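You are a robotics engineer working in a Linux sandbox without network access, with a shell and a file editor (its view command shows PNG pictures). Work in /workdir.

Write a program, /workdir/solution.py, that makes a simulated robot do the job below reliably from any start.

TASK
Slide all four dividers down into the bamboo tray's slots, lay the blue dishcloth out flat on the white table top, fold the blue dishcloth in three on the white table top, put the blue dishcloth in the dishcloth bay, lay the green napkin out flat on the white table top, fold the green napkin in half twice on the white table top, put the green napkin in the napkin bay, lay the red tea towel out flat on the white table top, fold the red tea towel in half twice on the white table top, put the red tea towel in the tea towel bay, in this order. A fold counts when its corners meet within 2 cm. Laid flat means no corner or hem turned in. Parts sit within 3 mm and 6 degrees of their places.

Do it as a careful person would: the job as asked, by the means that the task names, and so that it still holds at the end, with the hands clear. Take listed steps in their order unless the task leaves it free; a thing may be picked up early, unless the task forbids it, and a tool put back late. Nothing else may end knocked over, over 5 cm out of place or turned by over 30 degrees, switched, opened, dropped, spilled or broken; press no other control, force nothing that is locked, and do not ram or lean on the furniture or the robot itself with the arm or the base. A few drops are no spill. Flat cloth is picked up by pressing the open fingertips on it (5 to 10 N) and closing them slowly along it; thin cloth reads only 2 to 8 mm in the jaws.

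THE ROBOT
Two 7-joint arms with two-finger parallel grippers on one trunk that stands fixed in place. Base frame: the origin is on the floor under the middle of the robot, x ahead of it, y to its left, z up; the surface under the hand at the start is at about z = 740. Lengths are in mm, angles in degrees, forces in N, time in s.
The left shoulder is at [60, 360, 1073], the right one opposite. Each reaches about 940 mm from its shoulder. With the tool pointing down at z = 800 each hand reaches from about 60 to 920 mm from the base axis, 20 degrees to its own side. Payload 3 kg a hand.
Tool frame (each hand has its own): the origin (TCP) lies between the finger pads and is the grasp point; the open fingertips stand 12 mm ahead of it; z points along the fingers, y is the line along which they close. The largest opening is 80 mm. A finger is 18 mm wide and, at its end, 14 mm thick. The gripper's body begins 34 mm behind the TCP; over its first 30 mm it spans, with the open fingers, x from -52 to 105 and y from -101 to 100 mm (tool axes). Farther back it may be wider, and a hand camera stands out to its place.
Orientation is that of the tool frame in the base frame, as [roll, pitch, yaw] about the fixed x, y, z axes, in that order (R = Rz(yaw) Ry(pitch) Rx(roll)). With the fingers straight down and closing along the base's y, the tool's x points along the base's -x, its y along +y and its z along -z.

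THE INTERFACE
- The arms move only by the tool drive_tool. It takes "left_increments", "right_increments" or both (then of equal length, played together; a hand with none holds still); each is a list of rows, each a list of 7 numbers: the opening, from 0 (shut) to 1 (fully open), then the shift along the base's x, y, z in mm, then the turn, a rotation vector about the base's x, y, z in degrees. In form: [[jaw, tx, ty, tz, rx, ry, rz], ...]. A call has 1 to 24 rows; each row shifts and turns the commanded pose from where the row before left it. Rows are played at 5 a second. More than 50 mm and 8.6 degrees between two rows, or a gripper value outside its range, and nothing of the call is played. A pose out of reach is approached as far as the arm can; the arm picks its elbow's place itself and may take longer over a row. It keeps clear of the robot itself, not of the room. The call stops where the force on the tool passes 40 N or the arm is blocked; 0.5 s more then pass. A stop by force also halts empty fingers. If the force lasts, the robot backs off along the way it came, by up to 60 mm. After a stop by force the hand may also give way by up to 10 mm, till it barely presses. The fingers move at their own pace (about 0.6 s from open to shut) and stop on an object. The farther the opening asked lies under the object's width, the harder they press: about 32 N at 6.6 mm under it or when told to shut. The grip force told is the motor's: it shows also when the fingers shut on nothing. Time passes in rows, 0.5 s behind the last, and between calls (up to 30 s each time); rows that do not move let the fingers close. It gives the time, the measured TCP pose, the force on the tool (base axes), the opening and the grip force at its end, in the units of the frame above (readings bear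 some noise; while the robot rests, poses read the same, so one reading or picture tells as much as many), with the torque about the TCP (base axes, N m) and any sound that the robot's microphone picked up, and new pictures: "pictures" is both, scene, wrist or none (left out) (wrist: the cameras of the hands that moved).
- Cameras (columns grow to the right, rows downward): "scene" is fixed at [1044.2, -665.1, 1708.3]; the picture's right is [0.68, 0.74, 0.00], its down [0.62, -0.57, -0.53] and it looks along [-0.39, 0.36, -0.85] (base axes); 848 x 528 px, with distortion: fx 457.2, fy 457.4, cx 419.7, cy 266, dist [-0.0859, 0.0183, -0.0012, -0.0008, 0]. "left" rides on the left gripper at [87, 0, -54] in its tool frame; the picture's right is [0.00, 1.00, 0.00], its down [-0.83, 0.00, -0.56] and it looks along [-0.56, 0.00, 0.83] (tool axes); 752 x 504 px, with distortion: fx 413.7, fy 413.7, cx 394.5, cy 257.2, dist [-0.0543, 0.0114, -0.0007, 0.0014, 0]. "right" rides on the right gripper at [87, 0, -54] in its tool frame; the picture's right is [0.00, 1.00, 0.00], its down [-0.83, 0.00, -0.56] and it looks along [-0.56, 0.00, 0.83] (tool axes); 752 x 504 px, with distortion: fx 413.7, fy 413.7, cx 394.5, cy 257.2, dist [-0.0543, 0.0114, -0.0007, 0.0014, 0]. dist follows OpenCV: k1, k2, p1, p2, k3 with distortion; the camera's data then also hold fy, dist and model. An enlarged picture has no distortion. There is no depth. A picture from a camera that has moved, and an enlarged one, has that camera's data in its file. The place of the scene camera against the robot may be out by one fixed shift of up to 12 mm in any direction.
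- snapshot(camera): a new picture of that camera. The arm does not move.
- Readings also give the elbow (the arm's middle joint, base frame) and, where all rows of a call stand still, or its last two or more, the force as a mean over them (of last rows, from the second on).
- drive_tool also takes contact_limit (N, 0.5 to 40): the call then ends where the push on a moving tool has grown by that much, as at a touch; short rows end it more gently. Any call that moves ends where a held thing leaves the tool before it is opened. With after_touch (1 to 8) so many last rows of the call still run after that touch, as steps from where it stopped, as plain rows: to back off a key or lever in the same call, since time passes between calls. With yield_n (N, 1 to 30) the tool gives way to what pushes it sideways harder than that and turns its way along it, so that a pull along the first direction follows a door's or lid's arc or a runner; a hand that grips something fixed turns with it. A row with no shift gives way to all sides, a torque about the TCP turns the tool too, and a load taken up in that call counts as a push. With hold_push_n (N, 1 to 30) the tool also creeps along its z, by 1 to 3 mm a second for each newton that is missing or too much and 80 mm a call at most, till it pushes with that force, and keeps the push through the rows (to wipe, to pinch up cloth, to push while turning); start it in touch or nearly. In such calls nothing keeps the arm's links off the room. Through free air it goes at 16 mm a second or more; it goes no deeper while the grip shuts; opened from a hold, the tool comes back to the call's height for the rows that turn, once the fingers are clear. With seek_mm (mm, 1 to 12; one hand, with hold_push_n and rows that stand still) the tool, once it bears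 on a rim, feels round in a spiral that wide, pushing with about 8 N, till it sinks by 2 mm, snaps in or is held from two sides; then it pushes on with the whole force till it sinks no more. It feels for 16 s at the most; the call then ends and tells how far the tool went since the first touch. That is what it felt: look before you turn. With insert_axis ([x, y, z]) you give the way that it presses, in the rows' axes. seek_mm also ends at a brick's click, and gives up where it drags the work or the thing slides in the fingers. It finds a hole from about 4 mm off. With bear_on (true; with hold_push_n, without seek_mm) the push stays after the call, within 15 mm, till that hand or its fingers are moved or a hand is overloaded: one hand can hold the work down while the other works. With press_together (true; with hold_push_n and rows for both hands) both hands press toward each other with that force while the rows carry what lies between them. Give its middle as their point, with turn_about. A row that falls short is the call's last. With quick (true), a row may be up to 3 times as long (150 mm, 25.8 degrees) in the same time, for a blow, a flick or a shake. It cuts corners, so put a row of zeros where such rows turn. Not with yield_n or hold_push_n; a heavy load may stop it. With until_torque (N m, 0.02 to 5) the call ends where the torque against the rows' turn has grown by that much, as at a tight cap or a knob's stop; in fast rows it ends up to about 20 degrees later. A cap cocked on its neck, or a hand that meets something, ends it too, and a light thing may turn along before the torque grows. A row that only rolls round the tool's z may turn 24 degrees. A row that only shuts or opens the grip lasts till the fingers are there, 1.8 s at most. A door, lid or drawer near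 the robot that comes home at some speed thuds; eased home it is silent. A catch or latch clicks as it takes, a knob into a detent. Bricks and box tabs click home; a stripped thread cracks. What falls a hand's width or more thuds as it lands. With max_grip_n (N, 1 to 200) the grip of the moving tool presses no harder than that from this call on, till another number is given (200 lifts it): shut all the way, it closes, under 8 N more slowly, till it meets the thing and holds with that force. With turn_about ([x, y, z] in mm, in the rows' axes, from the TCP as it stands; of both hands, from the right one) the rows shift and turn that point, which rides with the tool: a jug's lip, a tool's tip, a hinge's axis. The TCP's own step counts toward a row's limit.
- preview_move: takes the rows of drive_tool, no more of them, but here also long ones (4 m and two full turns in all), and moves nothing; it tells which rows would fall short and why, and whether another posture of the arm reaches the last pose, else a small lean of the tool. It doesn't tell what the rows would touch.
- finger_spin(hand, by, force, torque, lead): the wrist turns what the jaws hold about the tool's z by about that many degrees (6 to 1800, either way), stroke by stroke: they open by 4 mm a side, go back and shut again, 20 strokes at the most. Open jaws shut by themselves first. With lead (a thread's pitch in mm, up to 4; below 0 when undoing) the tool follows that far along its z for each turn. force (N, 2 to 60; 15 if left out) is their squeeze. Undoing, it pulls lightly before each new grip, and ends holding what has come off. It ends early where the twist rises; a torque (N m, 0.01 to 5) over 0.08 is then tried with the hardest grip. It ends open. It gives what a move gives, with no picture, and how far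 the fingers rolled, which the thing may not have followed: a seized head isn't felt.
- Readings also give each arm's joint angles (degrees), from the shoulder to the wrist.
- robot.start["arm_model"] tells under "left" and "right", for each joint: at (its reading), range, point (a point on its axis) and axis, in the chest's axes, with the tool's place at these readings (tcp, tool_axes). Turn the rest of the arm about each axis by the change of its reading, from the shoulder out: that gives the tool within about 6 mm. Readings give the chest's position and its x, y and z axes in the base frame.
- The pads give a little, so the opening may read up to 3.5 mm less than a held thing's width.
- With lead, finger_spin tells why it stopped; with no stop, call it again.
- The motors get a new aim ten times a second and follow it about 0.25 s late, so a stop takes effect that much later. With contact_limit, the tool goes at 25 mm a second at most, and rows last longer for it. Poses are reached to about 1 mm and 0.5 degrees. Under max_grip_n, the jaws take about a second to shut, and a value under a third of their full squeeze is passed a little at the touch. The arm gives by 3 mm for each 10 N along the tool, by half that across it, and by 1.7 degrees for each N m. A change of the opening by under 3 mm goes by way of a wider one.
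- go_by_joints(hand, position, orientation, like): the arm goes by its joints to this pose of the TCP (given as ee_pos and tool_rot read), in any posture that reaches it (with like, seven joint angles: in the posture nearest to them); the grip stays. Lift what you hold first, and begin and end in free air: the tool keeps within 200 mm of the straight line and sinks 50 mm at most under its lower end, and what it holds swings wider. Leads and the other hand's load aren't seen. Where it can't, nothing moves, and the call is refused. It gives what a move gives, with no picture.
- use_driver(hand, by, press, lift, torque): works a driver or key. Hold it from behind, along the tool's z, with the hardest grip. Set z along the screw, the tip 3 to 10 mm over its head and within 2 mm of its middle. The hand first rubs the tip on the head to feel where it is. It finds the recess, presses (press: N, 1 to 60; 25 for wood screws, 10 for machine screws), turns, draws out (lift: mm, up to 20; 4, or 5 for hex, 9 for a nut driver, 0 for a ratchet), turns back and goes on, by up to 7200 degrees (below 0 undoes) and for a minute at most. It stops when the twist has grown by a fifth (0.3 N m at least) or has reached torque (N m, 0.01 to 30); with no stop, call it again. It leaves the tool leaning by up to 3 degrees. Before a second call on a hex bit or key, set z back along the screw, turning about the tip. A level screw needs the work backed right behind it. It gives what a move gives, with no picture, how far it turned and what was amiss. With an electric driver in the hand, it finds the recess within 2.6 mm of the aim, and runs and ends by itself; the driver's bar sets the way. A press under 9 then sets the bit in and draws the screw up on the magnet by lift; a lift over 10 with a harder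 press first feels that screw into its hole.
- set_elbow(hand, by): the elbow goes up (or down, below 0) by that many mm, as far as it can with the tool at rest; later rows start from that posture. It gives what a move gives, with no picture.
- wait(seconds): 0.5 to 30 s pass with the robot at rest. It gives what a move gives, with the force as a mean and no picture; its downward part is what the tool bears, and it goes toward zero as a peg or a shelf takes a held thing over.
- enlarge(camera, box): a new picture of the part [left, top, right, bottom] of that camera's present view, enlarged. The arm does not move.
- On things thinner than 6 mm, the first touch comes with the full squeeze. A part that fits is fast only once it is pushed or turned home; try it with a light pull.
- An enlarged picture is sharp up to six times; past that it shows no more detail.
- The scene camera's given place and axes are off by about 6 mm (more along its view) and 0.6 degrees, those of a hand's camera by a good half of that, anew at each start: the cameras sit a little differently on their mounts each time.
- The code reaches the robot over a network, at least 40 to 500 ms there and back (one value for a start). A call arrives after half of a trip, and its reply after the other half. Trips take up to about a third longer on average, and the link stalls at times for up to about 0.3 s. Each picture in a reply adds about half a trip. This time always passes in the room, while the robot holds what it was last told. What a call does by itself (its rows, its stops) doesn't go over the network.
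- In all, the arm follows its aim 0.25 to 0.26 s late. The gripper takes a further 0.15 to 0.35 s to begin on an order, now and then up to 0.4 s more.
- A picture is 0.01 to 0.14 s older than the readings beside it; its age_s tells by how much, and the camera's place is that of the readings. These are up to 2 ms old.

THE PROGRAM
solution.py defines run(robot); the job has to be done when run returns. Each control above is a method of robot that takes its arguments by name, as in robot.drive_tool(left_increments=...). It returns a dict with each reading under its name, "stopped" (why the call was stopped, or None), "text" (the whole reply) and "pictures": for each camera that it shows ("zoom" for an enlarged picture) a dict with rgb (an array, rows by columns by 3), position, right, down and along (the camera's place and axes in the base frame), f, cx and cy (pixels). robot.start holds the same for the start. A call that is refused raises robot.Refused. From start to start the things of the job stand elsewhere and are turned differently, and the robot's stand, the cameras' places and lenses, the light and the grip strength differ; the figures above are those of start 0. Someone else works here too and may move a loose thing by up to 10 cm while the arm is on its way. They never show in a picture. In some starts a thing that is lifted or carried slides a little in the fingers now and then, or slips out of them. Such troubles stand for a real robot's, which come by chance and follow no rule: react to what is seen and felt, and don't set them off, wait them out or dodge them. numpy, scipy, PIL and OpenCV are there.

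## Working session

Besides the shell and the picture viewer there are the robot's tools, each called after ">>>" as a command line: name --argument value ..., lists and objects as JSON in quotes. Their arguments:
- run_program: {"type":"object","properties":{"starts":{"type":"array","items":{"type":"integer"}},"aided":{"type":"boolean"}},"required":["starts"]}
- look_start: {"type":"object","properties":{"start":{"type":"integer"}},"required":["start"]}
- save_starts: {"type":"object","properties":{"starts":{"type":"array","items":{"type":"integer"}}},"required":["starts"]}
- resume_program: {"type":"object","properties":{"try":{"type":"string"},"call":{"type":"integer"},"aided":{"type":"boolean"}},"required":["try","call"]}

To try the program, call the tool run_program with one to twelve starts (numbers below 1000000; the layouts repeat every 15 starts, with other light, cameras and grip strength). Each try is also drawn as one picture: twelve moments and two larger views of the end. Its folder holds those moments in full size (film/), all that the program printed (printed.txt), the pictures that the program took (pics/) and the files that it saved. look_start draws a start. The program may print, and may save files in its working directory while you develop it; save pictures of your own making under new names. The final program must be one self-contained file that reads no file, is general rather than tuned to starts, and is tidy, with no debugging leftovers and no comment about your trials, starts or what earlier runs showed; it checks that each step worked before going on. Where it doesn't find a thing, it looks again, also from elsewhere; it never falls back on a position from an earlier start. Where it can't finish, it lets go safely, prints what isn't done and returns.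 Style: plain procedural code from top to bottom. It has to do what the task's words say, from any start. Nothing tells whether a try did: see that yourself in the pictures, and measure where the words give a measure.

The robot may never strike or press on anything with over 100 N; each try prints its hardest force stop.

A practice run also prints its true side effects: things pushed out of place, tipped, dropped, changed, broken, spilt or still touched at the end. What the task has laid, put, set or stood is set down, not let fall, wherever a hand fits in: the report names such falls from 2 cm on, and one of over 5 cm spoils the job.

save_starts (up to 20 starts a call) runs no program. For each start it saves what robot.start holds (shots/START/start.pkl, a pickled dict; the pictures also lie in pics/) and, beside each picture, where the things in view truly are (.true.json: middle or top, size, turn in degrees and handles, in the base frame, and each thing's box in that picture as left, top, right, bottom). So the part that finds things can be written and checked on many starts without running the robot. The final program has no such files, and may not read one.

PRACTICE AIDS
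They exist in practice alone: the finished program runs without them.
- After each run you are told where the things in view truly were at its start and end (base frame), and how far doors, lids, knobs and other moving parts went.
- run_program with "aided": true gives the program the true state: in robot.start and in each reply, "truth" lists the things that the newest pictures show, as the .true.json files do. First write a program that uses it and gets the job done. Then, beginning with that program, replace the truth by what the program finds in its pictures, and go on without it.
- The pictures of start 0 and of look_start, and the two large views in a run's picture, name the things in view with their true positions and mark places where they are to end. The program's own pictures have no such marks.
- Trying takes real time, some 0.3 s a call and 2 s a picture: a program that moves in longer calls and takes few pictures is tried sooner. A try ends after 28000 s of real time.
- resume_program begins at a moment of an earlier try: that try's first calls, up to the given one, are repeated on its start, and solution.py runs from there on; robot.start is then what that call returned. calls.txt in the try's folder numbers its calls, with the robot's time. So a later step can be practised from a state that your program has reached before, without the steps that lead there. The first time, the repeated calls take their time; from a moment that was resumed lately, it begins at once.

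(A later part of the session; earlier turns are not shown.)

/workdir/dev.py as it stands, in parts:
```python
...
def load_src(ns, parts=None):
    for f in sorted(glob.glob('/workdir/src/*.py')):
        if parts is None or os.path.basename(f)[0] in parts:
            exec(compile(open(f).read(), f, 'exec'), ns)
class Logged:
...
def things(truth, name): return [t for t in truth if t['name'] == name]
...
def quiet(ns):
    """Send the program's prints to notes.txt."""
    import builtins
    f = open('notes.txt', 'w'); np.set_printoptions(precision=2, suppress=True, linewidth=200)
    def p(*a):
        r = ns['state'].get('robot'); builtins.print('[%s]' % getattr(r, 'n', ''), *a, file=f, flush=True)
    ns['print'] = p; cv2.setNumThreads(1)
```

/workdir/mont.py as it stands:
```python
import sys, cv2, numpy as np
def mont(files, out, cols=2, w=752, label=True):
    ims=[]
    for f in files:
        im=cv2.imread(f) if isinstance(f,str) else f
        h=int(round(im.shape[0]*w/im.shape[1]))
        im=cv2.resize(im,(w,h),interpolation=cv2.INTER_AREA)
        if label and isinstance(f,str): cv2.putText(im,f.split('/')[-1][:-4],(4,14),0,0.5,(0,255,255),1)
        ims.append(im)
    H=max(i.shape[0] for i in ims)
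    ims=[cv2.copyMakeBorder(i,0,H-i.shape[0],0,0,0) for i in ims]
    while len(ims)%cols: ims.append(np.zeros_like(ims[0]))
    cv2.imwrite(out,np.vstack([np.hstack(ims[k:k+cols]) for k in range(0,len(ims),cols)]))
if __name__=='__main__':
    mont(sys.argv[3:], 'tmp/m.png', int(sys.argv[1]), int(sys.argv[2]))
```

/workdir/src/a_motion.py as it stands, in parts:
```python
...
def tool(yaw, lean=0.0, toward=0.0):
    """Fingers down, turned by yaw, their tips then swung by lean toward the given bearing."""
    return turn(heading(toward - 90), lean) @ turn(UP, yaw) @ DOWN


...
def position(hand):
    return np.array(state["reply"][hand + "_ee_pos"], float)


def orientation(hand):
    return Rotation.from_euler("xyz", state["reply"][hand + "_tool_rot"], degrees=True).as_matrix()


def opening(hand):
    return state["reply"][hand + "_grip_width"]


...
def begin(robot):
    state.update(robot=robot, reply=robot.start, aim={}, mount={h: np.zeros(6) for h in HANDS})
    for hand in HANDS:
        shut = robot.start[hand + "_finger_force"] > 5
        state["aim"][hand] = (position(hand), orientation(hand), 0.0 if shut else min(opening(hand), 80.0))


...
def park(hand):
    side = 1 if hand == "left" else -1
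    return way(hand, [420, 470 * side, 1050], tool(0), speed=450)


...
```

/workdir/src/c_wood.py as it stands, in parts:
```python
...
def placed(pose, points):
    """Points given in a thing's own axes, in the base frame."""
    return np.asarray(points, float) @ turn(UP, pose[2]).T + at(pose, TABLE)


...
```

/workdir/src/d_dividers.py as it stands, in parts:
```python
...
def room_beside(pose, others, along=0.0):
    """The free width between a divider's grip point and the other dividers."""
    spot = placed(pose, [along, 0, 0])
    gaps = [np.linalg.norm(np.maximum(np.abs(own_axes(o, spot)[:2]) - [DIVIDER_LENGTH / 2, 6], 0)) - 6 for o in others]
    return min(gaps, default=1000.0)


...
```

```bash
cd /workdir && for s in 22 23 25 26 27 28; do echo "== $s"; cut -c1-150 runs/007_start$s/notes.txt | head -36; done
```

```text
== 22
[5] calibrated [ 749.96 -504.7    -0.06] 440 [ 2.45  2.59  0.96 -0.06 -0.32 -0.16]
[5] lettering [np.float32(0.28423712), np.float32(0.13589981)] 460.0
[7] loose [[834.0, -140.7, 90.9], [540.8, -162.5, 79.6], [635.7, -80.6, 87.3], [713.8, -114.5, 88.8]]
[8] tray [ 750.28 -504.58   -0.02] [-0.37, -0.05, 0.07, -0.34]
[9] pick [ 540.9  -162.13   79.59] 68 10 34.0
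[10]    again [-0.07 -1.49 -0.18] 51 9
[18] insert 0 [-11.4 -16.4   1. ]
[20] tray [ 750.38 -504.2    -0.02] [0.21, -0.04, 0.07, -0.35]
[21] pick [635.62 -81.05  87.4 ] 68 10 34.0
[22]    again [-0.39  1.88 -0.18] 53 10
[30] insert 1 [-11.7 -16.2  -0.2]
[32] tray [ 749.24 -503.97    0.17] [0.2, 0.4, 0.07, -0.35]
[33] pick [ 713.64 -114.74   88.73] 78 20 34.0
[34]    again [-0.23 -0.16 -0.02] 45 5
[42] insert 2 [-11.8 -17.3   1.2]
[43] fetch [ 833.96 -140.74   90.87] 6 -20
[51] loose [[697.7, -126.9, 90.8]]
[57] tray [ 585.55 -504.66    0.36] [0.22, 0.45, 0.52, -0.34]
[58] pick [ 697.97 -126.52   90.88] 68 10 34.0
[59]    again [-0.1  -0.09 -0.14] 48 5
[67] insert 3 [-10.  -14.9   2. ]
[73] tray [ 604.93 -504.87    0.31] [1.12, 0.93, 0.14, -0.54]
[73] done True 10.944224609
[77] left 196 [22.6  -7.86  9.48 -1.22 -2.34  0.38]
== 23
[5] calibrated [ 752.42 -555.11    0.15] 419 [-0.65  1.77  9.89 -0.19  0.09  0.12]
[5] lettering [np.float32(0.24572074), np.float32(0.06478879)] 460.0
[7] loose [[675.7, -210.2, 90.2], [627.7, -202.0, 83.7], [537.9, -195.2, 78.4], [869.7, -225.2, 71.0]]
[8] tray [ 752.22 -555.48    0.1 ] [-0.39, 0.04, -0.02, -0.17]
[9] pick [ 538.07 -195.52   78.39] 60 10 34.0
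[10]    again [-0.37 -1.6   0.09] 44 5
[18] insert 0 [-10.9 -15.6   0.4]
[20] tray [ 752.95 -555.01    0.16] [0.36, 0.05, -0.02, -0.17]
[21] pick [ 628.32 -201.72   83.62] 67 10 34.0
[22]    again [-0.62 -1.41  0.19] 46 5
[29] loose [[675.4, -210.3, 90.2], [869.3, -225.3, 71.0]]
[30] tray [ 752.82 -555.29    0.13] [0.33, 0.62, -0.02, -0.18]
[31] pick [ 675.93 -210.3    90.09] 65 10 34.0
[32]    again [ 0.05 -0.16  0.12] 49 5
[40] insert 1 [-5.  -8.6 40.5]
[46] loose [[869.4, -225.4, 71.0], [675.6, -210.1, 89.8]]
[47] tray [ 729.75 -558.31    3.22] [0.3, 0.67, -0.01, -0.23]
[48] pick [ 676.05 -210.07   89.67] 61 10 34.0
[49]    again [-0.3  -1.18  0.18] 49 5
[57] insert 1 [-5.5 -7.3 41.3]
[63] loose [[677.1, -209.9, 90.6], [869.9, -225.2, 71.1]]
[64] tray [ 716.29 -558.04    3.99] [0.27, 0.68, 0.01, -0.21]
[65] pick [ 676.97 -209.76   90.56] 55 10 34.0
[66]    again [ 0.27 -1.43  0.04] 49 5
[74] insert 1 [-4.  -6.  40.9]
[80] loose [[677.8, -210.3, 90.6], [868.5, -225.2, 71.0]]
[81] tray [ 702.17 -559.22    4.72] [0.27, 0.68, 0.02, -0.24]
[82] pick [ 678.9  -210.06   90.49] 62 10 34.0
[83]    again [-0.49 -0.96  0.04] 47 5
[91] insert 1 [-3.7 -5.5 41.1]
[97] loose [[678.6, -208.6, 90.6], [869.4, -225.2, 71.0]]
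[98] tray [ 688.68 -559.65    5.33] [0.29, 0.68, 0.0, -0.24]
[99] pick [ 678.99 -208.58   90.51] 57 10 34.0
[100]    again [ 0.12 -0.9   0.04] 45 5
[108] insert 1 [-5.5 -7.2 40.9]
[114] loose [[680.4, -205.8, 90.0], [869.7, -224.7, 71.0]]
== 25
[5] calibrated [ 752.4  -454.26    0.21] 446 [-1.38 -3.12  1.11 -0.16  0.06 -0.24]
[5] lettering [np.float32(0.3626364), np.float32(0.29122266)] 460.0
[7] loose [[681.1, -103.9, 91.5], [625.8, -103.4, 87.0], [530.6, -115.5, 73.7], [745.1, -117.1, 97.7]]
[8] tray [ 751.92 -454.14    0.13] [-0.38, -0.21, 0.06, -0.34]
[9] pick [ 530.43 -114.61   73.55] 68 10 34.0
[10]    again [-0.36 -1.5   0.04] 49 5
[18] insert 0 [-11.9 -16.9  -0.3]
[20] tray [ 752.66 -455.12    0.33] [0.35, -0.21, 0.06, -0.34]
[21] pick [ 625.86 -103.96   86.85] 61 5 34.0
[22]    again [-0.18 -1.59  0.16] 37 5
[30] insert 1 [-10.9 -15.1  -0.2]
[32] tray [ 753.27 -455.4     0.33] [0.35, 0.4, 0.06, -0.34]
[33] pick [ 680.98 -104.03   91.47] 67 10 34.0
[34]    again [-0.22  0.63 -0.06] 49 5
[42] insert 2 [-12.1 -19.2   0.6]
[49] tray [ 594.18 -453.63    0.64] [0.35, 0.58, 0.13, -0.29]
[50] pick [ 744.5  -118.36   97.78] 61 8 34.0
[51]    again [ 0.45 -1.21 -0.1 ] 38 5
[59] insert 3 [-10.9 -16.7   1. ]
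[65] tray [ 611.91 -453.38    0.76] [0.57, 0.5, -0.36, -0.5]
[65] done True 10.162443295
[69] left 249 [-0.14 -1.18  0.22  0.05  0.43 -0.26]
== 26
[5] calibrated [ 751.3  -454.05    0.05] 438 [-0.84 -0.88  2.73 -0.32  0.19  0.17]
[5] lettering [np.float32(0.25269908), np.float32(0.10108257)] 460.0
[7] loose [[643.4, -94.4, 89.1], [675.2, -109.0, 90.1], [757.7, -121.7, 111.3], [558.0, -120.6, 106.3]]
[8] tray [ 752.34 -454.82    0.29] [-0.38, -0.04, 0.05, -0.3]
[9] pick [ 558.65 -121.75  106.2 ] 68 10 34.0
[10]    again [-0.05 -1.78 -0.04] 47 5
[18] insert 0 [-11.1 -13.3  20.9]
[24] loose [[674.9, -110.5, 89.8], [643.3, -93.9, 89.0], [758.0, -121.8, 111.3], [519.7, -197.1, 83.3]]
[25] tray [ 750.18 -454.33   -0.29] [-0.39, -0.03, 0.05, -0.3]
[28] loose [[674.9, -108.3, 90.1], [643.3, -93.7, 89.1], [757.2, -121.6, 111.3], [519.3, -194.9, 83.4]]
[29] tray [ 752.91 -452.87   -0.23] [-0.47, -0.04, 0.05, -0.31]
[32] loose [[675.1, -108.7, 89.9], [643.5, -94.0, 88.9], [758.4, -121.9, 111.3], [520.2, -194.6, 83.3]]
[33] tray [ 754.08 -452.55   -0.21] [-0.48, -0.04, 0.04, -0.31]
[36] loose [[675.1, -109.1, 90.1], [643.6, -94.7, 89.1], [757.1, -122.6, 111.2], [519.0, -195.1, 83.4]]
[37] tray [ 751.51 -452.91   -0.25] [-0.44, -0.04, 0.05, -0.3]
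[40] loose [[643.4, -93.7, 89.1], [675.0, -108.2, 90.1], [757.5, -121.7, 111.3], [519.5, -194.4, 83.5]]
[41] tray [ 752.44 -454.08   -0.28] [-0.46, -0.04, 0.04, -0.3]
[42] pick [ 533.66 -195.09   91.51] 18 0 34.0
[44] loose [[643.7, -94.1, 89.1], [675.3, -108.6, 90.1], [757.6, -121.8, 111.2], [519.9, -194.7, 83.4]]
[45] tray [ 752.21 -452.56   -0.2 ] [-0.45, -0.03, 0.04, -0.31]
[48] loose [[675.2, -108.8, 90.0], [643.5, -94.2, 89.1], [757.4, -121.9, 111.3], [519.3, -195.1, 83.3]]
[49] tray [ 754.06 -451.79   -0.19] [-0.45, -0.03, 0.05, -0.31]
[52] loose [[674.7, -109.3, 90.1], [643.2, -95.0, 89.1], [756.6, -122.8, 111.2], [518.8, -195.3, 83.0]]
[53] tray [ 751.19 -453.04   -0.27] [-0.41, -0.02, 0.05, -0.3]
[56] loose [[675.0, -109.3, 90.1], [757.1, -122.8, 111.3], [643.4, -94.9, 89.1], [519.1, -194.6, 83.2]]
[57] tray [ 753.14 -453.37   -0.22] [-0.44, -0.03, 0.04, -0.3]
[60] loose [[675.2, -110.4, 90.1], [757.1, -123.6, 111.2], [643.8, -95.9, 89.1], [520.0, -196.9, 83.2]]
[61] tray [ 753.98 -452.44   -0.23] [-0.46, -0.03, 0.05, -0.3]
[64] loose [[674.9, -109.2, 89.9], [643.3, -94.3, 88.9], [757.3, -122.7, 111.0], [520.0, -194.6, 83.5]]
[65] tray [ 753.37 -453.18   -0.29] [-0.45, -0.03, 0.05, -0.29]
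[68] loose [[675.3, -108.4, 89.9], [643.8, -93.8, 88.9], [758.5, -121.6, 111.3], [520.8, -193.9, 83.6]]
[69] tray [ 751.83 -452.87   -0.23] [-0.41, -0.03, 0.05, -0.29]
[72] loose [[675.3, -109.4, 90.1], [643.7, -95.0, 89.1], [757.3, -122.8, 111.3], [519.4, -194.6, 83.3]]
[73] tray [ 751.83 -452.96   -0.24] [-0.42, -0.04, 0.06, -0.3]
[75] tray [ 751.78 -452.71   -0.27] [-0.42, -0.03, 0.05, -0.31]
[75] done False 29.717120068
== 27
[5] calibrated [ 752.49 -554.69   -0.11] 452 [-4.9  -1.6  -2.25 -0.17 -0.13  0.23]
[5] lettering [np.float32(0.29074192), np.float32(0.09765319)] 462.0
[7] loose [[664.4, -154.9, 85.1], [561.4, -185.6, 96.5], [618.1, -147.8, 89.1], [851.4, -221.7, 71.6]]
[8] tray [ 751.78 -554.55   -0.16] [-0.37, 0.08, 0.02, -0.02]
[9] pick [ 561.15 -186.16   96.55] 68 10 34.0
[10]    again [ 0.56 -1.5   0.05] 42 3
[18] insert 0 [-11.7 -16.   -0.5]
[20] tray [ 752.47 -554.79   -0.13] [0.32, 0.08, 0.02, -0.01]
[21] pick [ 618.3  -147.76   89.12] 68 10 34.0
[22]    again [ 0.09 -0.53  0.1 ] 53 10
[29] loose [[665.1, -155.3, 85.7], [850.8, -222.1, 71.7], [630.9, -165.7, 85.0]]
[30] tray [ 753.01 -553.83   -0.13] [0.31, 0.09, 0.03, -0.02]
[31] pick [ 666.21 -154.51   85.8 ] 48 18 34.0
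[32]    again [-0.54 -1.02  0.01] 31 5
[40] insert 1 [-13.5 -17.4  -1.8]
[42] tray [ 754.41 -553.96   -0.25] [0.31, 0.55, 0.02, -0.0]
[43] pick [ 650.34 -150.13   85.06] 32 3 18.0
[44]    again [-0.34 -0.02  0.01] 23 1
[50] loose [[851.4, -221.5, 71.7], [643.5, -149.4, 85.0]]
[51] tray [ 754.13 -554.07   -0.24] [0.33, 0.53, 0.01, -0.01]
[54] loose [[851.0, -222.0, 71.6], [643.2, -149.9, 85.0]]
[55] tray [ 754.56 -554.18   -0.21] [0.31, 0.52, 0.01, -0.01]
[56] pick [ 649.58 -149.21   85.05] 27 0 18.0
[58] loose [[852.1, -220.6, 71.7], [643.9, -147.4, 85.1]]
[59] tray [ 754.52 -553.96   -0.23] [0.32, 0.54, 0.02, -0.01]
[60] pick [ 649.79 -149.38   85.09] 27 0 18.0
[62] loose [[851.2, -221.3, 71.6], [643.3, -149.8, 85.0]]
[63] tray [ 754.03 -554.37   -0.27] [0.33, 0.55, 0.02, -0.01]
[66] loose [[851.8, -221.5, 71.7], [643.6, -148.1, 85.0]]
[67] tray [ 754.42 -553.9    -0.24] [0.34, 0.54, 0.02, -0.01]
[70] loose [[851.3, -221.5, 71.6], [638.6, -147.9, 81.4]]
[71] tray [ 754.16 -554.2    -0.24] [0.3, 0.55, 0.02, -0.01]
[72] pick [ 649.43 -149.01   85.02] 27 0 18.0
[74] loose [[851.2, -221.9, 71.6], [643.3, -149.9, 85.0]]
[75] tray [ 754.59 -553.69   -0.25] [0.3, 0.53, 0.01, -0.01]
[76] pick [ 649.48 -149.2    85.03] 27 0 18.0
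== 28
[5] calibrated [ 751.46 -455.62   -0.22] 431 [ 0.4  -4.61 -2.84 -0.64 -0.13  0.15]
[5] lettering [np.float32(0.24316302), np.float32(0.11026728)] 460.0
[7] loose [[490.7, -121.2, 82.2], [597.1, -109.2, 68.5], [699.0, -133.1, 89.2], [475.9, -84.1, 88.3], [507.8, -170.2, 89.5]]
[8] tray [ 751.77 -455.56   -0.32] [-0.41, -0.01, 0.08, -0.24]
[11] loose [[491.1, -121.2, 82.2], [698.7, -132.4, 88.9], [597.6, -108.6, 68.2], [476.1, -91.2, 87.6], [507.2, -163.0, 89.3]]
[12] tray [ 752.77 -455.78   -0.33] [-0.42, -0.02, 0.08, -0.25]
[13] pick [ 508.68 -184.01   89.38] 32 0 18.0
[15] loose [[491.2, -119.7, 82.4], [597.8, -108.7, 68.2], [699.3, -131.9, 89.0], [476.1, -91.1, 87.8], [507.4, -174.6, 89.3]]
[16] tray [ 751.95 -455.36   -0.28] [-0.41, -0.01, 0.08, -0.25]
[19] loose [[491.3, -119.5, 82.4], [597.7, -108.6, 68.2], [699.3, -131.8, 89.0], [476.0, -92.9, 87.8], [507.3, -173.7, 89.3]]
[20] tray [ 751.61 -455.6    -0.33] [-0.41, -0.01, 0.09, -0.25]
[23] loose [[491.0, -120.7, 82.2], [597.9, -109.7, 68.2], [699.3, -133.3, 89.1], [476.6, -86.6, 88.1], [508.3, -169.3, 89.5]]
[24] tray [ 753.66 -454.37   -0.22] [-0.42, -0.02, 0.09, -0.25]
[27] loose [[491.3, -119.6, 82.4], [597.9, -108.9, 68.2], [699.3, -131.9, 89.0], [476.4, -90.9, 87.7], [507.6, -173.9, 89.3]]
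[28] tray [ 751.5  -455.64   -0.33] [-0.4, -0.02, 0.07, -0.24]
[31] loose [[491.8, -121.0, 82.3], [598.3, -110.1, 68.1], [700.0, -133.5, 89.0], [476.9, -93.1, 88.2], [508.7, -173.6, 89.4]]
[32] tray [ 752.17 -455.16   -0.3 ] [-0.41, -0.01, 0.08, -0.24]
[33] pick [ 485.51 -151.92   80.25] 9 5 34.0
[35] loose [[491.3, -119.4, 82.5], [699.4, -131.8, 89.0], [597.8, -108.9, 68.2], [474.9, -122.2, 87.7], [507.4, -168.1, 89.2]]
[36] tray [ 751.4  -457.02   -0.38] [-0.4, -0.02, 0.07, -0.24]
[37] pick [ 489.23 -120.86   81.45] 19 15 18.0
[39] loose [[491.6, -120.5, 82.3], [597.9, -110.3, 68.2], [699.4, -133.2, 88.9], [476.6, -93.5, 87.8], [508.0, -174.6, 89.4]]
[40] tray [ 751.63 -455.84   -0.35] [-0.4, -0.01, 0.09, -0.24]
[41] pick [ 509.14 -173.66   89.3 ] 29 0 18.0
[43] loose [[491.0, -120.4, 82.4], [699.0, -132.2, 89.0], [597.6, -108.6, 68.2], [475.6, -93.6, 87.7], [507.2, -161.4, 89.3]]
[44] tray [ 752.68 -454.5    -0.17] [-0.41, -0.02, 0.07, -0.24]
[45] pick [ 508.85 -182.48   89.47] 31 0 18.0
[47] loose [[491.3, -119.2, 82.5], [597.7, -108.7, 68.2], [699.3, -131.5, 89.0], [476.1, -92.9, 87.8], [507.4, -160.8, 89.2]]
[48] tray [ 751.19 -457.59   -0.38] [-0.4, -0.01, 0.09, -0.24]
[49] pick [ 508.53 -180.84   89.44] 32 0 18.0
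[51] loose [[491.1, -119.4, 82.4], [597.6, -108.9, 68.2], [699.2, -132.2, 88.9], [476.0, -90.5, 87.6], [507.3, -161.5, 89.2]]
[52] tray [ 751.79 -455.66   -0.34] [-0.41, -0.01, 0.08, -0.23]
[53] pick [ 508.9  -172.67   89.42] 34 0 18.0
[55] loose [[491.6, -119.3, 82.5], [699.5, -131.5, 89.1], [598.9, -105.3, 68.1], [476.5, -86.8, 87.8], [507.8, -167.8, 89.5]]
[56] tray [ 751.24 -455.66   -0.32] [-0.4, -0.02, 0.09, -0.24]
[57] pick [ 508.04 -177.87   89.24] 33 0 26.10545720857813
```

```bash
cd /workdir && for a in "16 20 26" "18 8 14" "23 20 26" "27 20 26" "26 8 24"; do set -- $a; echo "== $1"; sed -n "$2,$3p" runs/007_start$1/calls.log | cut -c1-330; done
```

```text
== 16
20 real 98 sim 45.6 drive_tool rows 4 {'pictures': 'wrist', 'quick': True} | r [757.1, -490.9, 1069.4] [179.8, -33.8, -89.7] f [-0.9, 0.4, -0.6] w 79.8
21 real 102 sim 47.3 drive_tool rows 4 {'pictures': 'wrist', 'quick': True} | r [588.7, -189.9, 1007.2] [-179.6, -34.8, -86.5] f [0.1, -0.3, 0.2] w 79.8
22 real 107 sim 49.1 drive_tool rows 3 {'pictures': 'wrist', 'quick': True} | r [597.3, -226.7, 877.1] [179.9, 0.2, -86.3] f [-0.2, 0.2, 0.0] w 60.0
23 real 109 sim 50.5 drive_tool rows 3 {} | r [592.9, -227.3, 795.2] [179.9, 0.4, -86.2] f [-0.6, -0.7, 0.5] w 34.0
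24 real 111 sim 51.5 drive_tool rows 2 {} | r [595.2, -228.1, 776.3] [179.9, 0.4, -86.2] f [0.1, -0.1, 0.2] w 34.0
25 real 113 sim 52.6 drive_tool rows 1 {} | r [595.1, -228.2, 776.2] [179.9, 0.4, -86.2] f [-0.22, 0.05, 0.04] w 11.7
26 real 115 sim 53.8 drive_tool rows 3 {} | r [595.4, -230.1, 851.7] [179.9, 0.3, -86.2] f [0.8, 0.7, -1.2] w 11.7
== 18
8 real 57 sim 21.5 drive_tool rows 3 {'pictures': 'wrist', 'quick': True} | r [754.4, -395.6, 1066.1] [-179.6, -34.3, -89.8] f [-0.4, -0.3, 0.2] w 80.2
9 real 63 sim 23.5 drive_tool rows 5 {'pictures': 'wrist', 'quick': True} | r [529.6, -78.6, 1005.2] [180.0, -34.6, -78.1] f [-0.4, -1.4, -0.6] w 80.2
10 real 69 sim 26.1 drive_tool rows 3 {'pictures': 'wrist', 'quick': True} | r [541.9, -121.0, 873.9] [179.5, 0.1, -78.3] f [-0.1, -0.1, -0.3] w 60.3
11 real 72 sim 28.1 drive_tool rows 3 {} | r [538.3, -121.7, 799.2] [179.6, 0.1, -78.3] f [-0.8, -0.8, -0.4] w 34.2
12 real 74 sim 29.2 drive_tool rows 2 {} | r [538.1, -121.5, 776.6] [179.6, 0.1, -78.3] f [-0.1, 0.7, 0.5] w 34.2
13 real 76 sim 30.4 drive_tool rows 1 {} | r [537.9, -121.8, 776.0] [179.6, 0.1, -78.3] f [-0.06, 0.11, 0.18] w 12.0
14 real 78 sim 31.7 drive_tool rows 3 {} | r [540.4, -122.5, 851.3] [179.5, 0.1, -78.3] f [0.5, 0.0, -1.1] w 11.9
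== 23
20 real 104 sim 50.2 drive_tool rows 4 {'pictures': 'wrist', 'quick': True} | r [755.0, -497.1, 1067.6] [179.7, -33.9, -90.0] f [0.4, -0.6, 0.3] w 80.0
21 real 110 sim 52.6 drive_tool rows 5 {'pictures': 'wrist', 'quick': True} | r [630.4, -158.3, 1004.6] [-179.9, -34.5, -96.1] f [1.0, -0.1, 0.1] w 80.0
22 real 116 sim 55.2 drive_tool rows 3 {'pictures': 'wrist', 'quick': True} | r [626.8, -200.6, 876.8] [179.8, 0.0, -96.2] f [0.1, -0.3, -0.4] w 60.3
23 real 120 sim 57.6 drive_tool rows 3 {} | r [628.0, -201.8, 798.7] [179.8, 0.0, -96.2] f [-0.3, 0.8, -0.4] w 34.3
24 real 121 sim 58.8 drive_tool rows 2 {} | r [628.5, -202.7, 777.0] [179.9, 0.0, -96.2] f [-0.8, 0.4, -0.1] w 34.3
25 real 123 sim 60.2 drive_tool rows 1 {} | r [628.4, -202.7, 776.6] [179.8, 0.0, -96.2] f [-0.02, -0.05, 0.19] w 11.8
26 real 126 sim 61.5 drive_tool rows 3 {} | r [628.1, -201.5, 850.1] [179.8, 0.0, -96.2] f [-0.4, 0.6, -1.6] w 11.8
== 27
20 real 99 sim 47.9 drive_tool rows 4 {'pictures': 'wrist', 'quick': True} | r [750.0, -491.9, 1064.7] [180.0, -34.3, -90.0] f [0.4, 0.4, -0.4] w 80.1
21 real 105 sim 50.9 drive_tool rows 5 {'pictures': 'wrist', 'quick': True} | r [619.1, -111.0, 1009.8] [-179.8, -34.3, -90.8] f [0.2, 0.1, 0.7] w 80.1
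22 real 112 sim 53.9 drive_tool rows 3 {'pictures': 'wrist', 'quick': True} | r [619.6, -144.0, 875.9] [179.8, -0.2, -91.2] f [-0.2, -0.3, -0.2] w 60.1
23 real 114 sim 55.5 drive_tool rows 3 {} | r [619.7, -148.4, 795.9] [179.9, -0.1, -91.2] f [0.9, -0.6, 0.5] w 33.9
24 real 116 sim 56.7 drive_tool rows 2 {} | r [617.7, -147.6, 776.8] [179.9, -0.1, -91.2] f [-0.5, 0.0, -0.3] w 33.9
25 real 118 sim 58.0 drive_tool rows 1 {} | r [617.7, -147.6, 776.8] [179.9, -0.1, -91.2] f [0.03, 0.22, 0.24] w 11.7
26 real 121 sim 59.4 drive_tool rows 3 {} | r [616.7, -147.4, 850.3] [179.9, -0.1, -91.2] f [0.2, -1.0, 0.0] w 0.2
== 26
8 real 57 sim 21.9 drive_tool rows 3 {'pictures': 'wrist', 'quick': True} | r [747.3, -391.8, 1065.2] [-179.8, -34.0, -89.7] f [0.7, 0.0, 0.2] w 79.9
9 real 63 sim 24.4 drive_tool rows 5 {'pictures': 'wrist', 'quick': True} | r [551.1, -81.6, 1004.2] [180.0, -34.6, -73.9] f [0.4, 1.0, 0.4] w 79.9
10 real 69 sim 27.2 drive_tool rows 3 {'pictures': 'wrist', 'quick': True} | r [557.6, -119.8, 875.4] [180.0, -0.1, -74.0] f [0.2, -1.0, 0.8] w 59.8
11 real 71 sim 29.1 drive_tool rows 3 {} | r [558.3, -120.9, 798.4] [180.0, -0.1, -74.0] f [-0.1, 0.7, 0.2] w 34.1
12 real 73 sim 30.3 drive_tool rows 2 {} | r [557.9, -120.7, 776.7] [180.0, -0.1, -74.0] f [-0.3, -0.1, 0.3] w 34.1
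13 real 75 sim 31.9 drive_tool rows 1 {} | r [557.8, -120.8, 776.7] [180.0, -0.1, -74.0] f [0.23, 0.03, -0.21] w 11.4
14 real 78 sim 33.3 drive_tool rows 3 {} | r [556.5, -121.6, 847.9] [180.0, -0.1, -74.0] f [0.2, 0.5, -1.1] w 11.4
15 real 85 sim 36.2 drive_tool rows 10 {} | r [504.7, -458.9, 829.3] [-165.0, -1.0, -89.6] f [0.3, 0.2, -0.9] w 11.4
16 real 94 sim 41.6 drive_tool rows 23 {'hold_push_n': 3} | r [501.8, -455.6, 818.2] [-164.9, -1.6, -89.4] f [-0.3, -0.6, 1.3] w 11.5
17 real 99 sim 43.5 drive_tool rows 5 {'hold_push_n': 3} | r [511.8, -455.1, 816.0] [179.8, -0.7, -90.1] f [0.4, 0.2, 0.3] w 11.4
18 real 102 sim 45.3 drive_tool rows 9 {'contact_limit': 8} | r [511.5, -455.4, 801.9] [179.7, -0.5, -90.3] f [-0.8, -0.7, 2.9] w 11.5 || stopped in row 5 (right hand): the force on the tool changed by as much as was asked; the commanded pose now lies on the row's line, as far along as the tool got
19 real 105 sim 47.0 drive_tool rows 4 {} | r [511.4, -455.0, 879.8] [180.0, 0.1, -90.3] f [0.0, -0.7, -1.7] w 11.4
20 real 112 sim 50.4 drive_tool rows 12 {} | r [557.3, -128.2, 880.8] [179.9, 0.0, -90.0] f [-0.3, 0.2, -0.2] w 0.0 || stopped in row 12 (right hand): the held thing left the tool; the commanded pose is now the measured one
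21 real 117 sim 55.0 drive_tool rows 24 {'contact_limit': 8} | r [557.7, -123.8, 801.7] [179.8, 0.0, -90.0] f [-1.3, 0.8, 1.7] w 0.0 || stopped in row 19 (right hand): the force on the tool changed by as much as was asked; the commanded pose now lies on the row's line, as far along as the tool got
22 real 121 sim 57.0 drive_tool rows 3 {} | r [556.4, -123.6, 859.7] [179.9, 0.0, -90.0] f [-0.7, -0.4, 0.5] w 28.2
23 real 125 sim 58.5 drive_tool rows 3 {'pictures': 'wrist', 'quick': True} | r [539.3, -102.6, 1086.6] [-179.7, -21.8, -90.2] f [-0.1, -0.6, -0.6] w 80.0
24 real 129 sim 60.3 drive_tool rows 3 {'pictures': 'wrist', 'quick': True} | r [759.0, -171.4, 1099.1] [179.9, -10.1, -90.1] f [0.4, -0.2, 0.4] w 80.0
```

View /workdir/runs/007_start16/film.png

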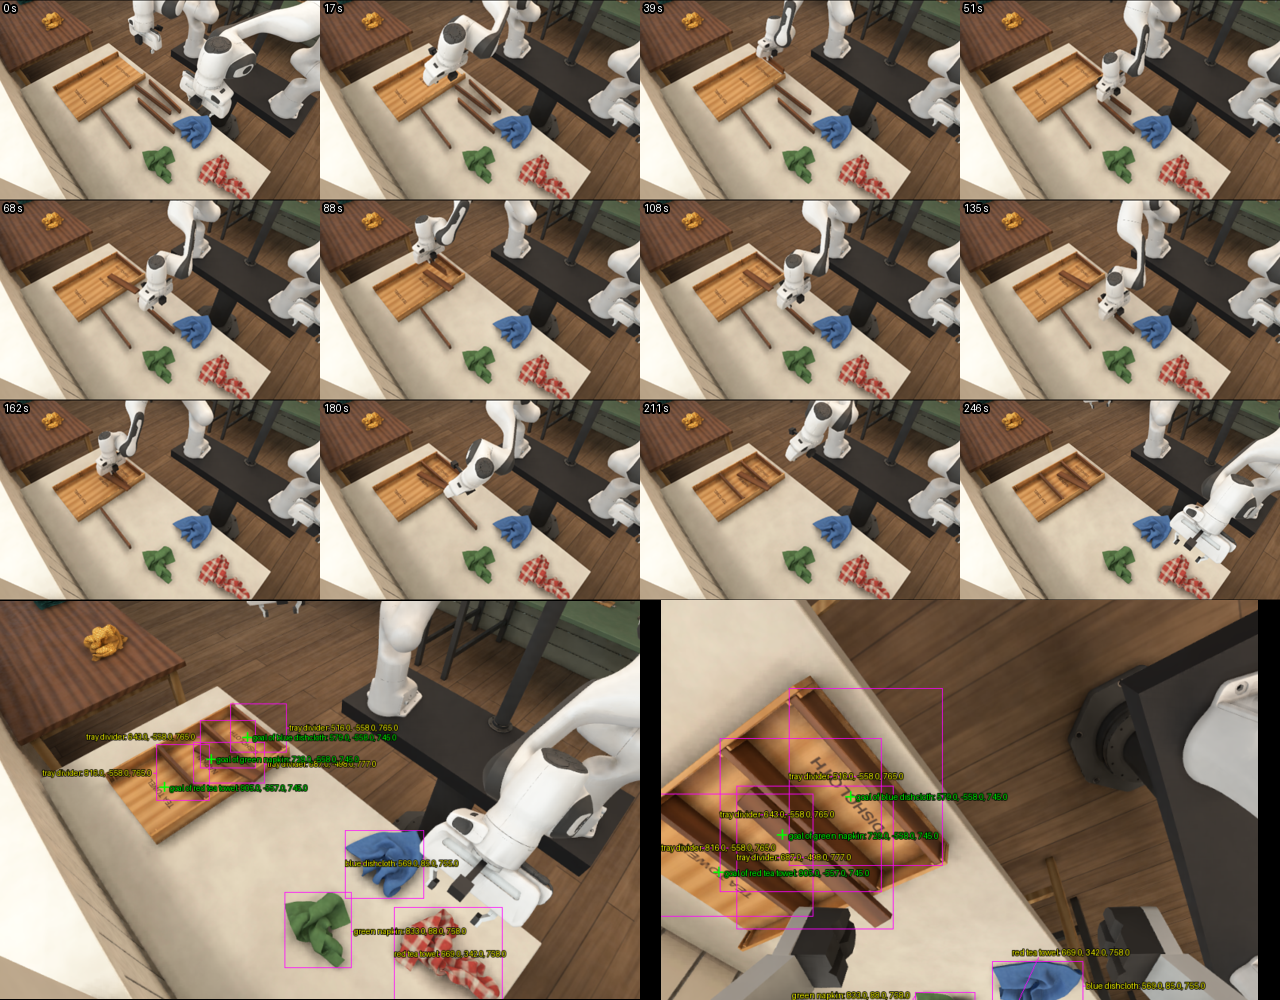

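```bash
cd /workdir && grep -H "left the tool" runs/007_start*/calls.log | cut -c1-200; grep -H "sound\|thud\|heard" runs/007_start*/calls.log | cut -c1-300 | head; echo; for s in 19 22 25; do grep -H "passes\|passed\|blocked" -B2 runs/007_start$s/calls.log | cut -c1-300; done; cat runs/007_start16/printed.txt | head; ls runs/007_start16
```

```text
runs/007_start16/calls.log:27 real 119 sim 56.5 drive_tool rows 10 {} | r [635.3, -558.7, 834.4] [-165.0, -1.1, -89.7] f [0.4, -0.8, -0.5] w 0.0 || stopped in row 10 (right hand): the held thing left 
runs/007_start18/calls.log:15 real 84 sim 34.5 drive_tool rows 10 {} | r [504.7, -457.6, 832.6] [-165.0, -1.0, -90.2] f [-0.3, -1.4, -0.3] w 0.0 || stopped in row 10 (right hand): the held thing left 
runs/007_start18/calls.log:161 real 812 sim 368.9 drive_tool rows 11 {} | r [605.6, -91.2, 850.4] [179.8, 0.1, -90.5] f [-0.4, -0.8, 1.2] w 0.1 || stopped in row 1 (right hand): the held thing left th
runs/007_start26/calls.log:20 real 112 sim 50.4 drive_tool rows 12 {} | r [557.3, -128.2, 880.8] [179.9, 0.0, -90.0] f [-0.3, 0.2, -0.2] w 0.0 || stopped in row 12 (right hand): the held thing left th
runs/007_start27/calls.log:27 real 124 sim 60.3 drive_tool rows 12 {} | r [616.8, -149.3, 850.0] [179.9, -0.2, -91.3] f [0.1, -1.4, -0.4] w 0.2 || stopped in row 1 (right hand): the held thing left th

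runs/007_start19/calls.log-69 real 312 sim 150.0 drive_tool rows 4 {'pictures': 'wrist', 'quick': True} | r [591.1, -386.4, 1065.0] [-179.8, -34.0, -90.3] f [-0.3, -0.2, -0.2] w 80.0
runs/007_start19/calls.log-70 real 315 sim 152.7 drive_tool rows 3 {'quick': True} | r [672.1, -453.7, 849.6] [-179.8, 0.1, -90.9] f [-0.1, 0.1, 0.2] w 36.0
runs/007_start19/calls.log:71 real 318 sim 154.5 drive_tool rows 4 {} | r [670.1, -450.4, 798.1] [179.8, -0.1, -90.9] f [1.0, -0.7, 5.1] w 35.9 || stops so far: 1, the hardest at 44 N / stopped in row 4 (right hand): the force on the tool passed its limit at 44 N (the readings are from after the sto
runs/007_start22/calls.log-69 real 332 sim 167.1 drive_tool rows 4 {'pictures': 'wrist', 'quick': True} | r [582.8, -448.3, 1068.5] [179.8, -34.1, -89.9] f [-0.4, 0.7, 0.3] w 79.9
runs/007_start22/calls.log-70 real 335 sim 169.4 drive_tool rows 3 {'quick': True} | r [668.7, -500.5, 852.7] [180.0, -0.3, -89.6] f [0.7, 0.9, 2.1] w 36.4
runs/007_start22/calls.log:71 real 338 sim 171.3 drive_tool rows 4 {} | r [672.4, -502.4, 797.9] [179.6, -0.3, -89.7] f [0.3, 1.2, 3.9] w 41.3 || stops so far: 1, the hardest at 44 N / stopped in row 4 (right hand): the force on the tool passed its limit at 44 N (the readings are from after the stop
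runs/007_start25/calls.log-61 real 265 sim 124.3 drive_tool rows 4 {'pictures': 'wrist', 'quick': True} | r [593.7, -391.5, 1066.8] [179.7, -34.0, -89.9] f [0.2, 0.6, 0.1] w 79.4
runs/007_start25/calls.log-62 real 268 sim 126.0 drive_tool rows 3 {'quick': True} | r [675.0, -451.8, 851.4] [-180.0, -0.1, -88.9] f [-0.6, 1.2, 1.5] w 35.4
runs/007_start25/calls.log:63 real 272 sim 127.6 drive_tool rows 4 {} | r [677.3, -454.9, 797.7] [179.2, -0.2, -89.1] f [-1.3, -0.8, 4.2] w 35.4 || stops so far: 1, the hardest at 45 N / stopped in row 4 (right hand): the force on the tool passed its limit at 45 N (the readings are from after the st
calls.log
calls.txt
film
film.png
notes.txt
pics
printed.txt
solution.py
```

```bash
cd /workdir && python3 mont.py 2 800 runs/007_start18/film.png runs/007_start23/film.png runs/007_start26/film.png runs/007_start27/film.png
```

```text
(no output)
```

View /workdir/tmp/m.png

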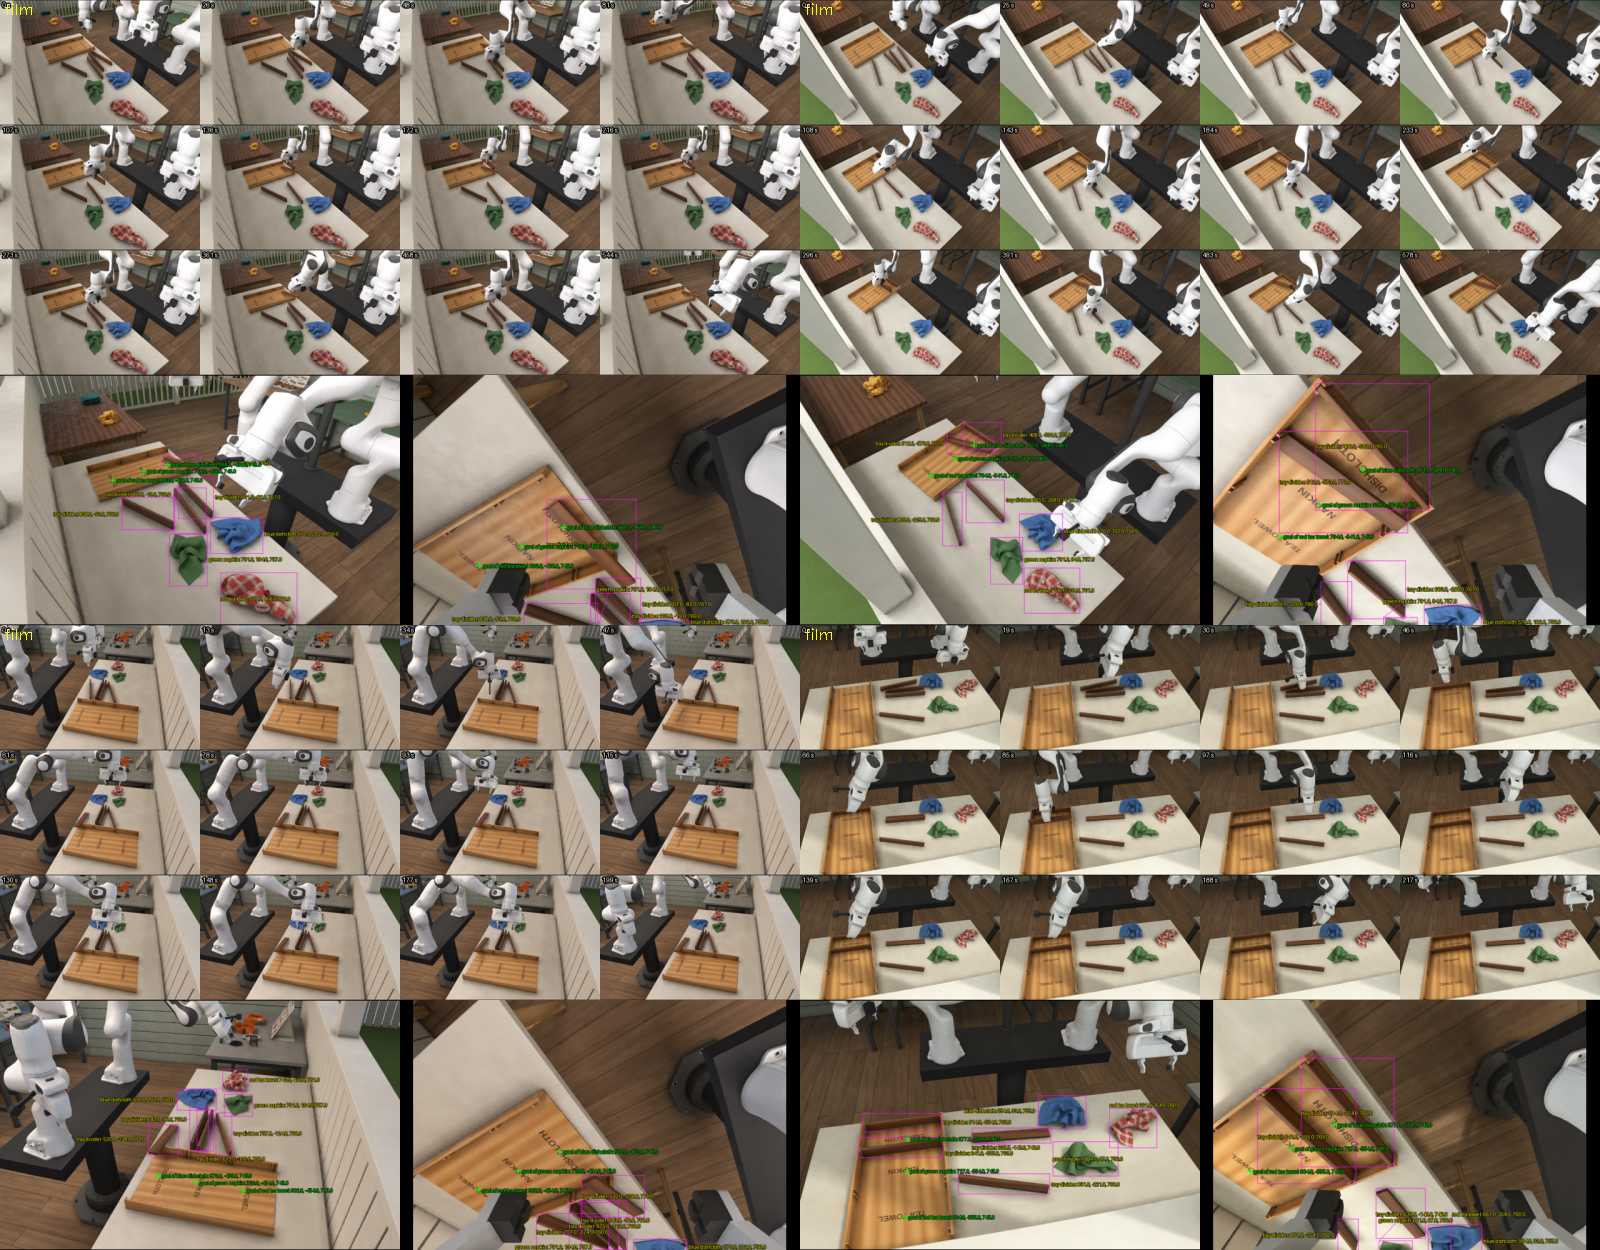

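```bash
cd /workdir && ls runs/007_start28/pics | head -30 | tr '\n' ' '; f=($(ls runs/007_start28/pics/*_right.png)); g=($(ls runs/007_start17/pics/*_right.png)); python3 mont.py 2 752 ${f[6]} ${f[7]} ${f[9]} ${g[15]}
```

```text
000_left.json 000_left.png 000_right.json 000_right.png 000_scene.json 000_scene.png 001_left.json 001_left.png 001_right.json 001_right.png 002_right.json 002_right.png 004_right.json 004_right.png 005_right.json 005_right.png 006_right.json 006_right.png 008_right.json 008_right.png 009_right.json 009_right.png 011_right.json 011_right.png 012_right.json 012_right.png 014_right.json 014_right.png 015_right.json 015_right.png 
```

View /workdir/tmp/m.png

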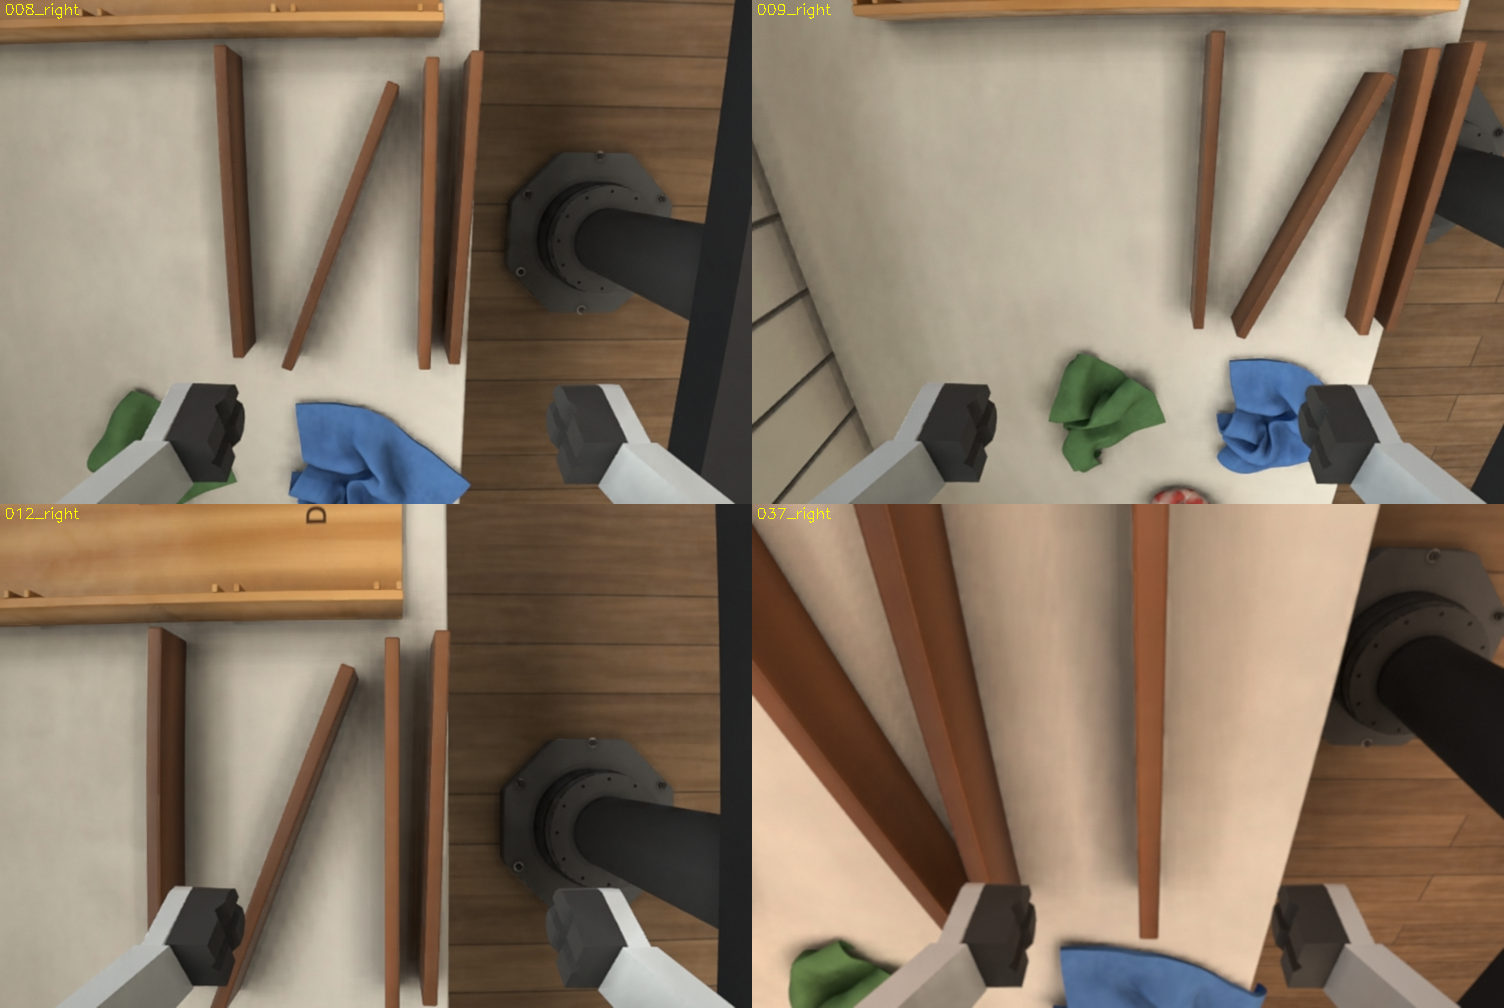

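```bash
cd /workdir && cat > solution.py <<'E'
import sys, time
sys.path.insert(0, '/workdir')
import dev
dev.load_src(globals(), 'abcd'); dev.quiet(globals())
def run(robot):
    robot = dev.Logged(robot); begin(robot)
    ds = dev.things(robot.truth, 'tray divider')
    print(ds[0])
    poses = [np.array([*d['centre'][:2], d['yaw']]) for d in ds]
    ok = [p for p in poses if p[0] < 780]
    pose = max(ok, key=lambda p: room_beside(p, [q for q in poses if q is not p]))
    print(pose, room_beside(pose, [q for q in poses if q is not pose]))
    go(park('left'))
    def inhand(tag):
        d = min(dev.things(robot.truth, 'tray divider'), key=lambda d: np.linalg.norm(d['centre'] - position('right')))
        print(tag, orientation('right').T @ (d['centre'] - position('right')), {k: v for k, v in d.items() if k in ('tilt', 'yaw')}, opening('right'), state['reply']['right_finger_force'])
        return d
    for k in range(9):
        grip, R = placed(pose, [0, 0, 22]), tool(pose[2] % 180)
        go(way('right', grip + 80 * UP, R, 30, speed=450))
        go(way('right', grip + 30 * UP), way('right', grip, speed=100))
        go(way('right', jaw=0))
        go(way('right', grip + 75 * UP, speed=150), way('right', [640, -520, grip[2] + 75], tool(90), speed=220), pictures='wrist')
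        inhand('out')
        go(way('right', grip + 75 * UP, R, speed=220), way('right', grip + 25 * UP), pictures='wrist')
        d = inhand('back')
        if opening('right') < 8: return
        go(way('right', grip - 5 * UP, speed=25), contact_limit=8)
        go(way('right', jaw=30), way('right', grip + 80 * UP), pictures='wrist')
        d = inhand('free')
        pose = np.array([*d['centre'][:2], d['yaw']])
E
```

```text
(no output)
```

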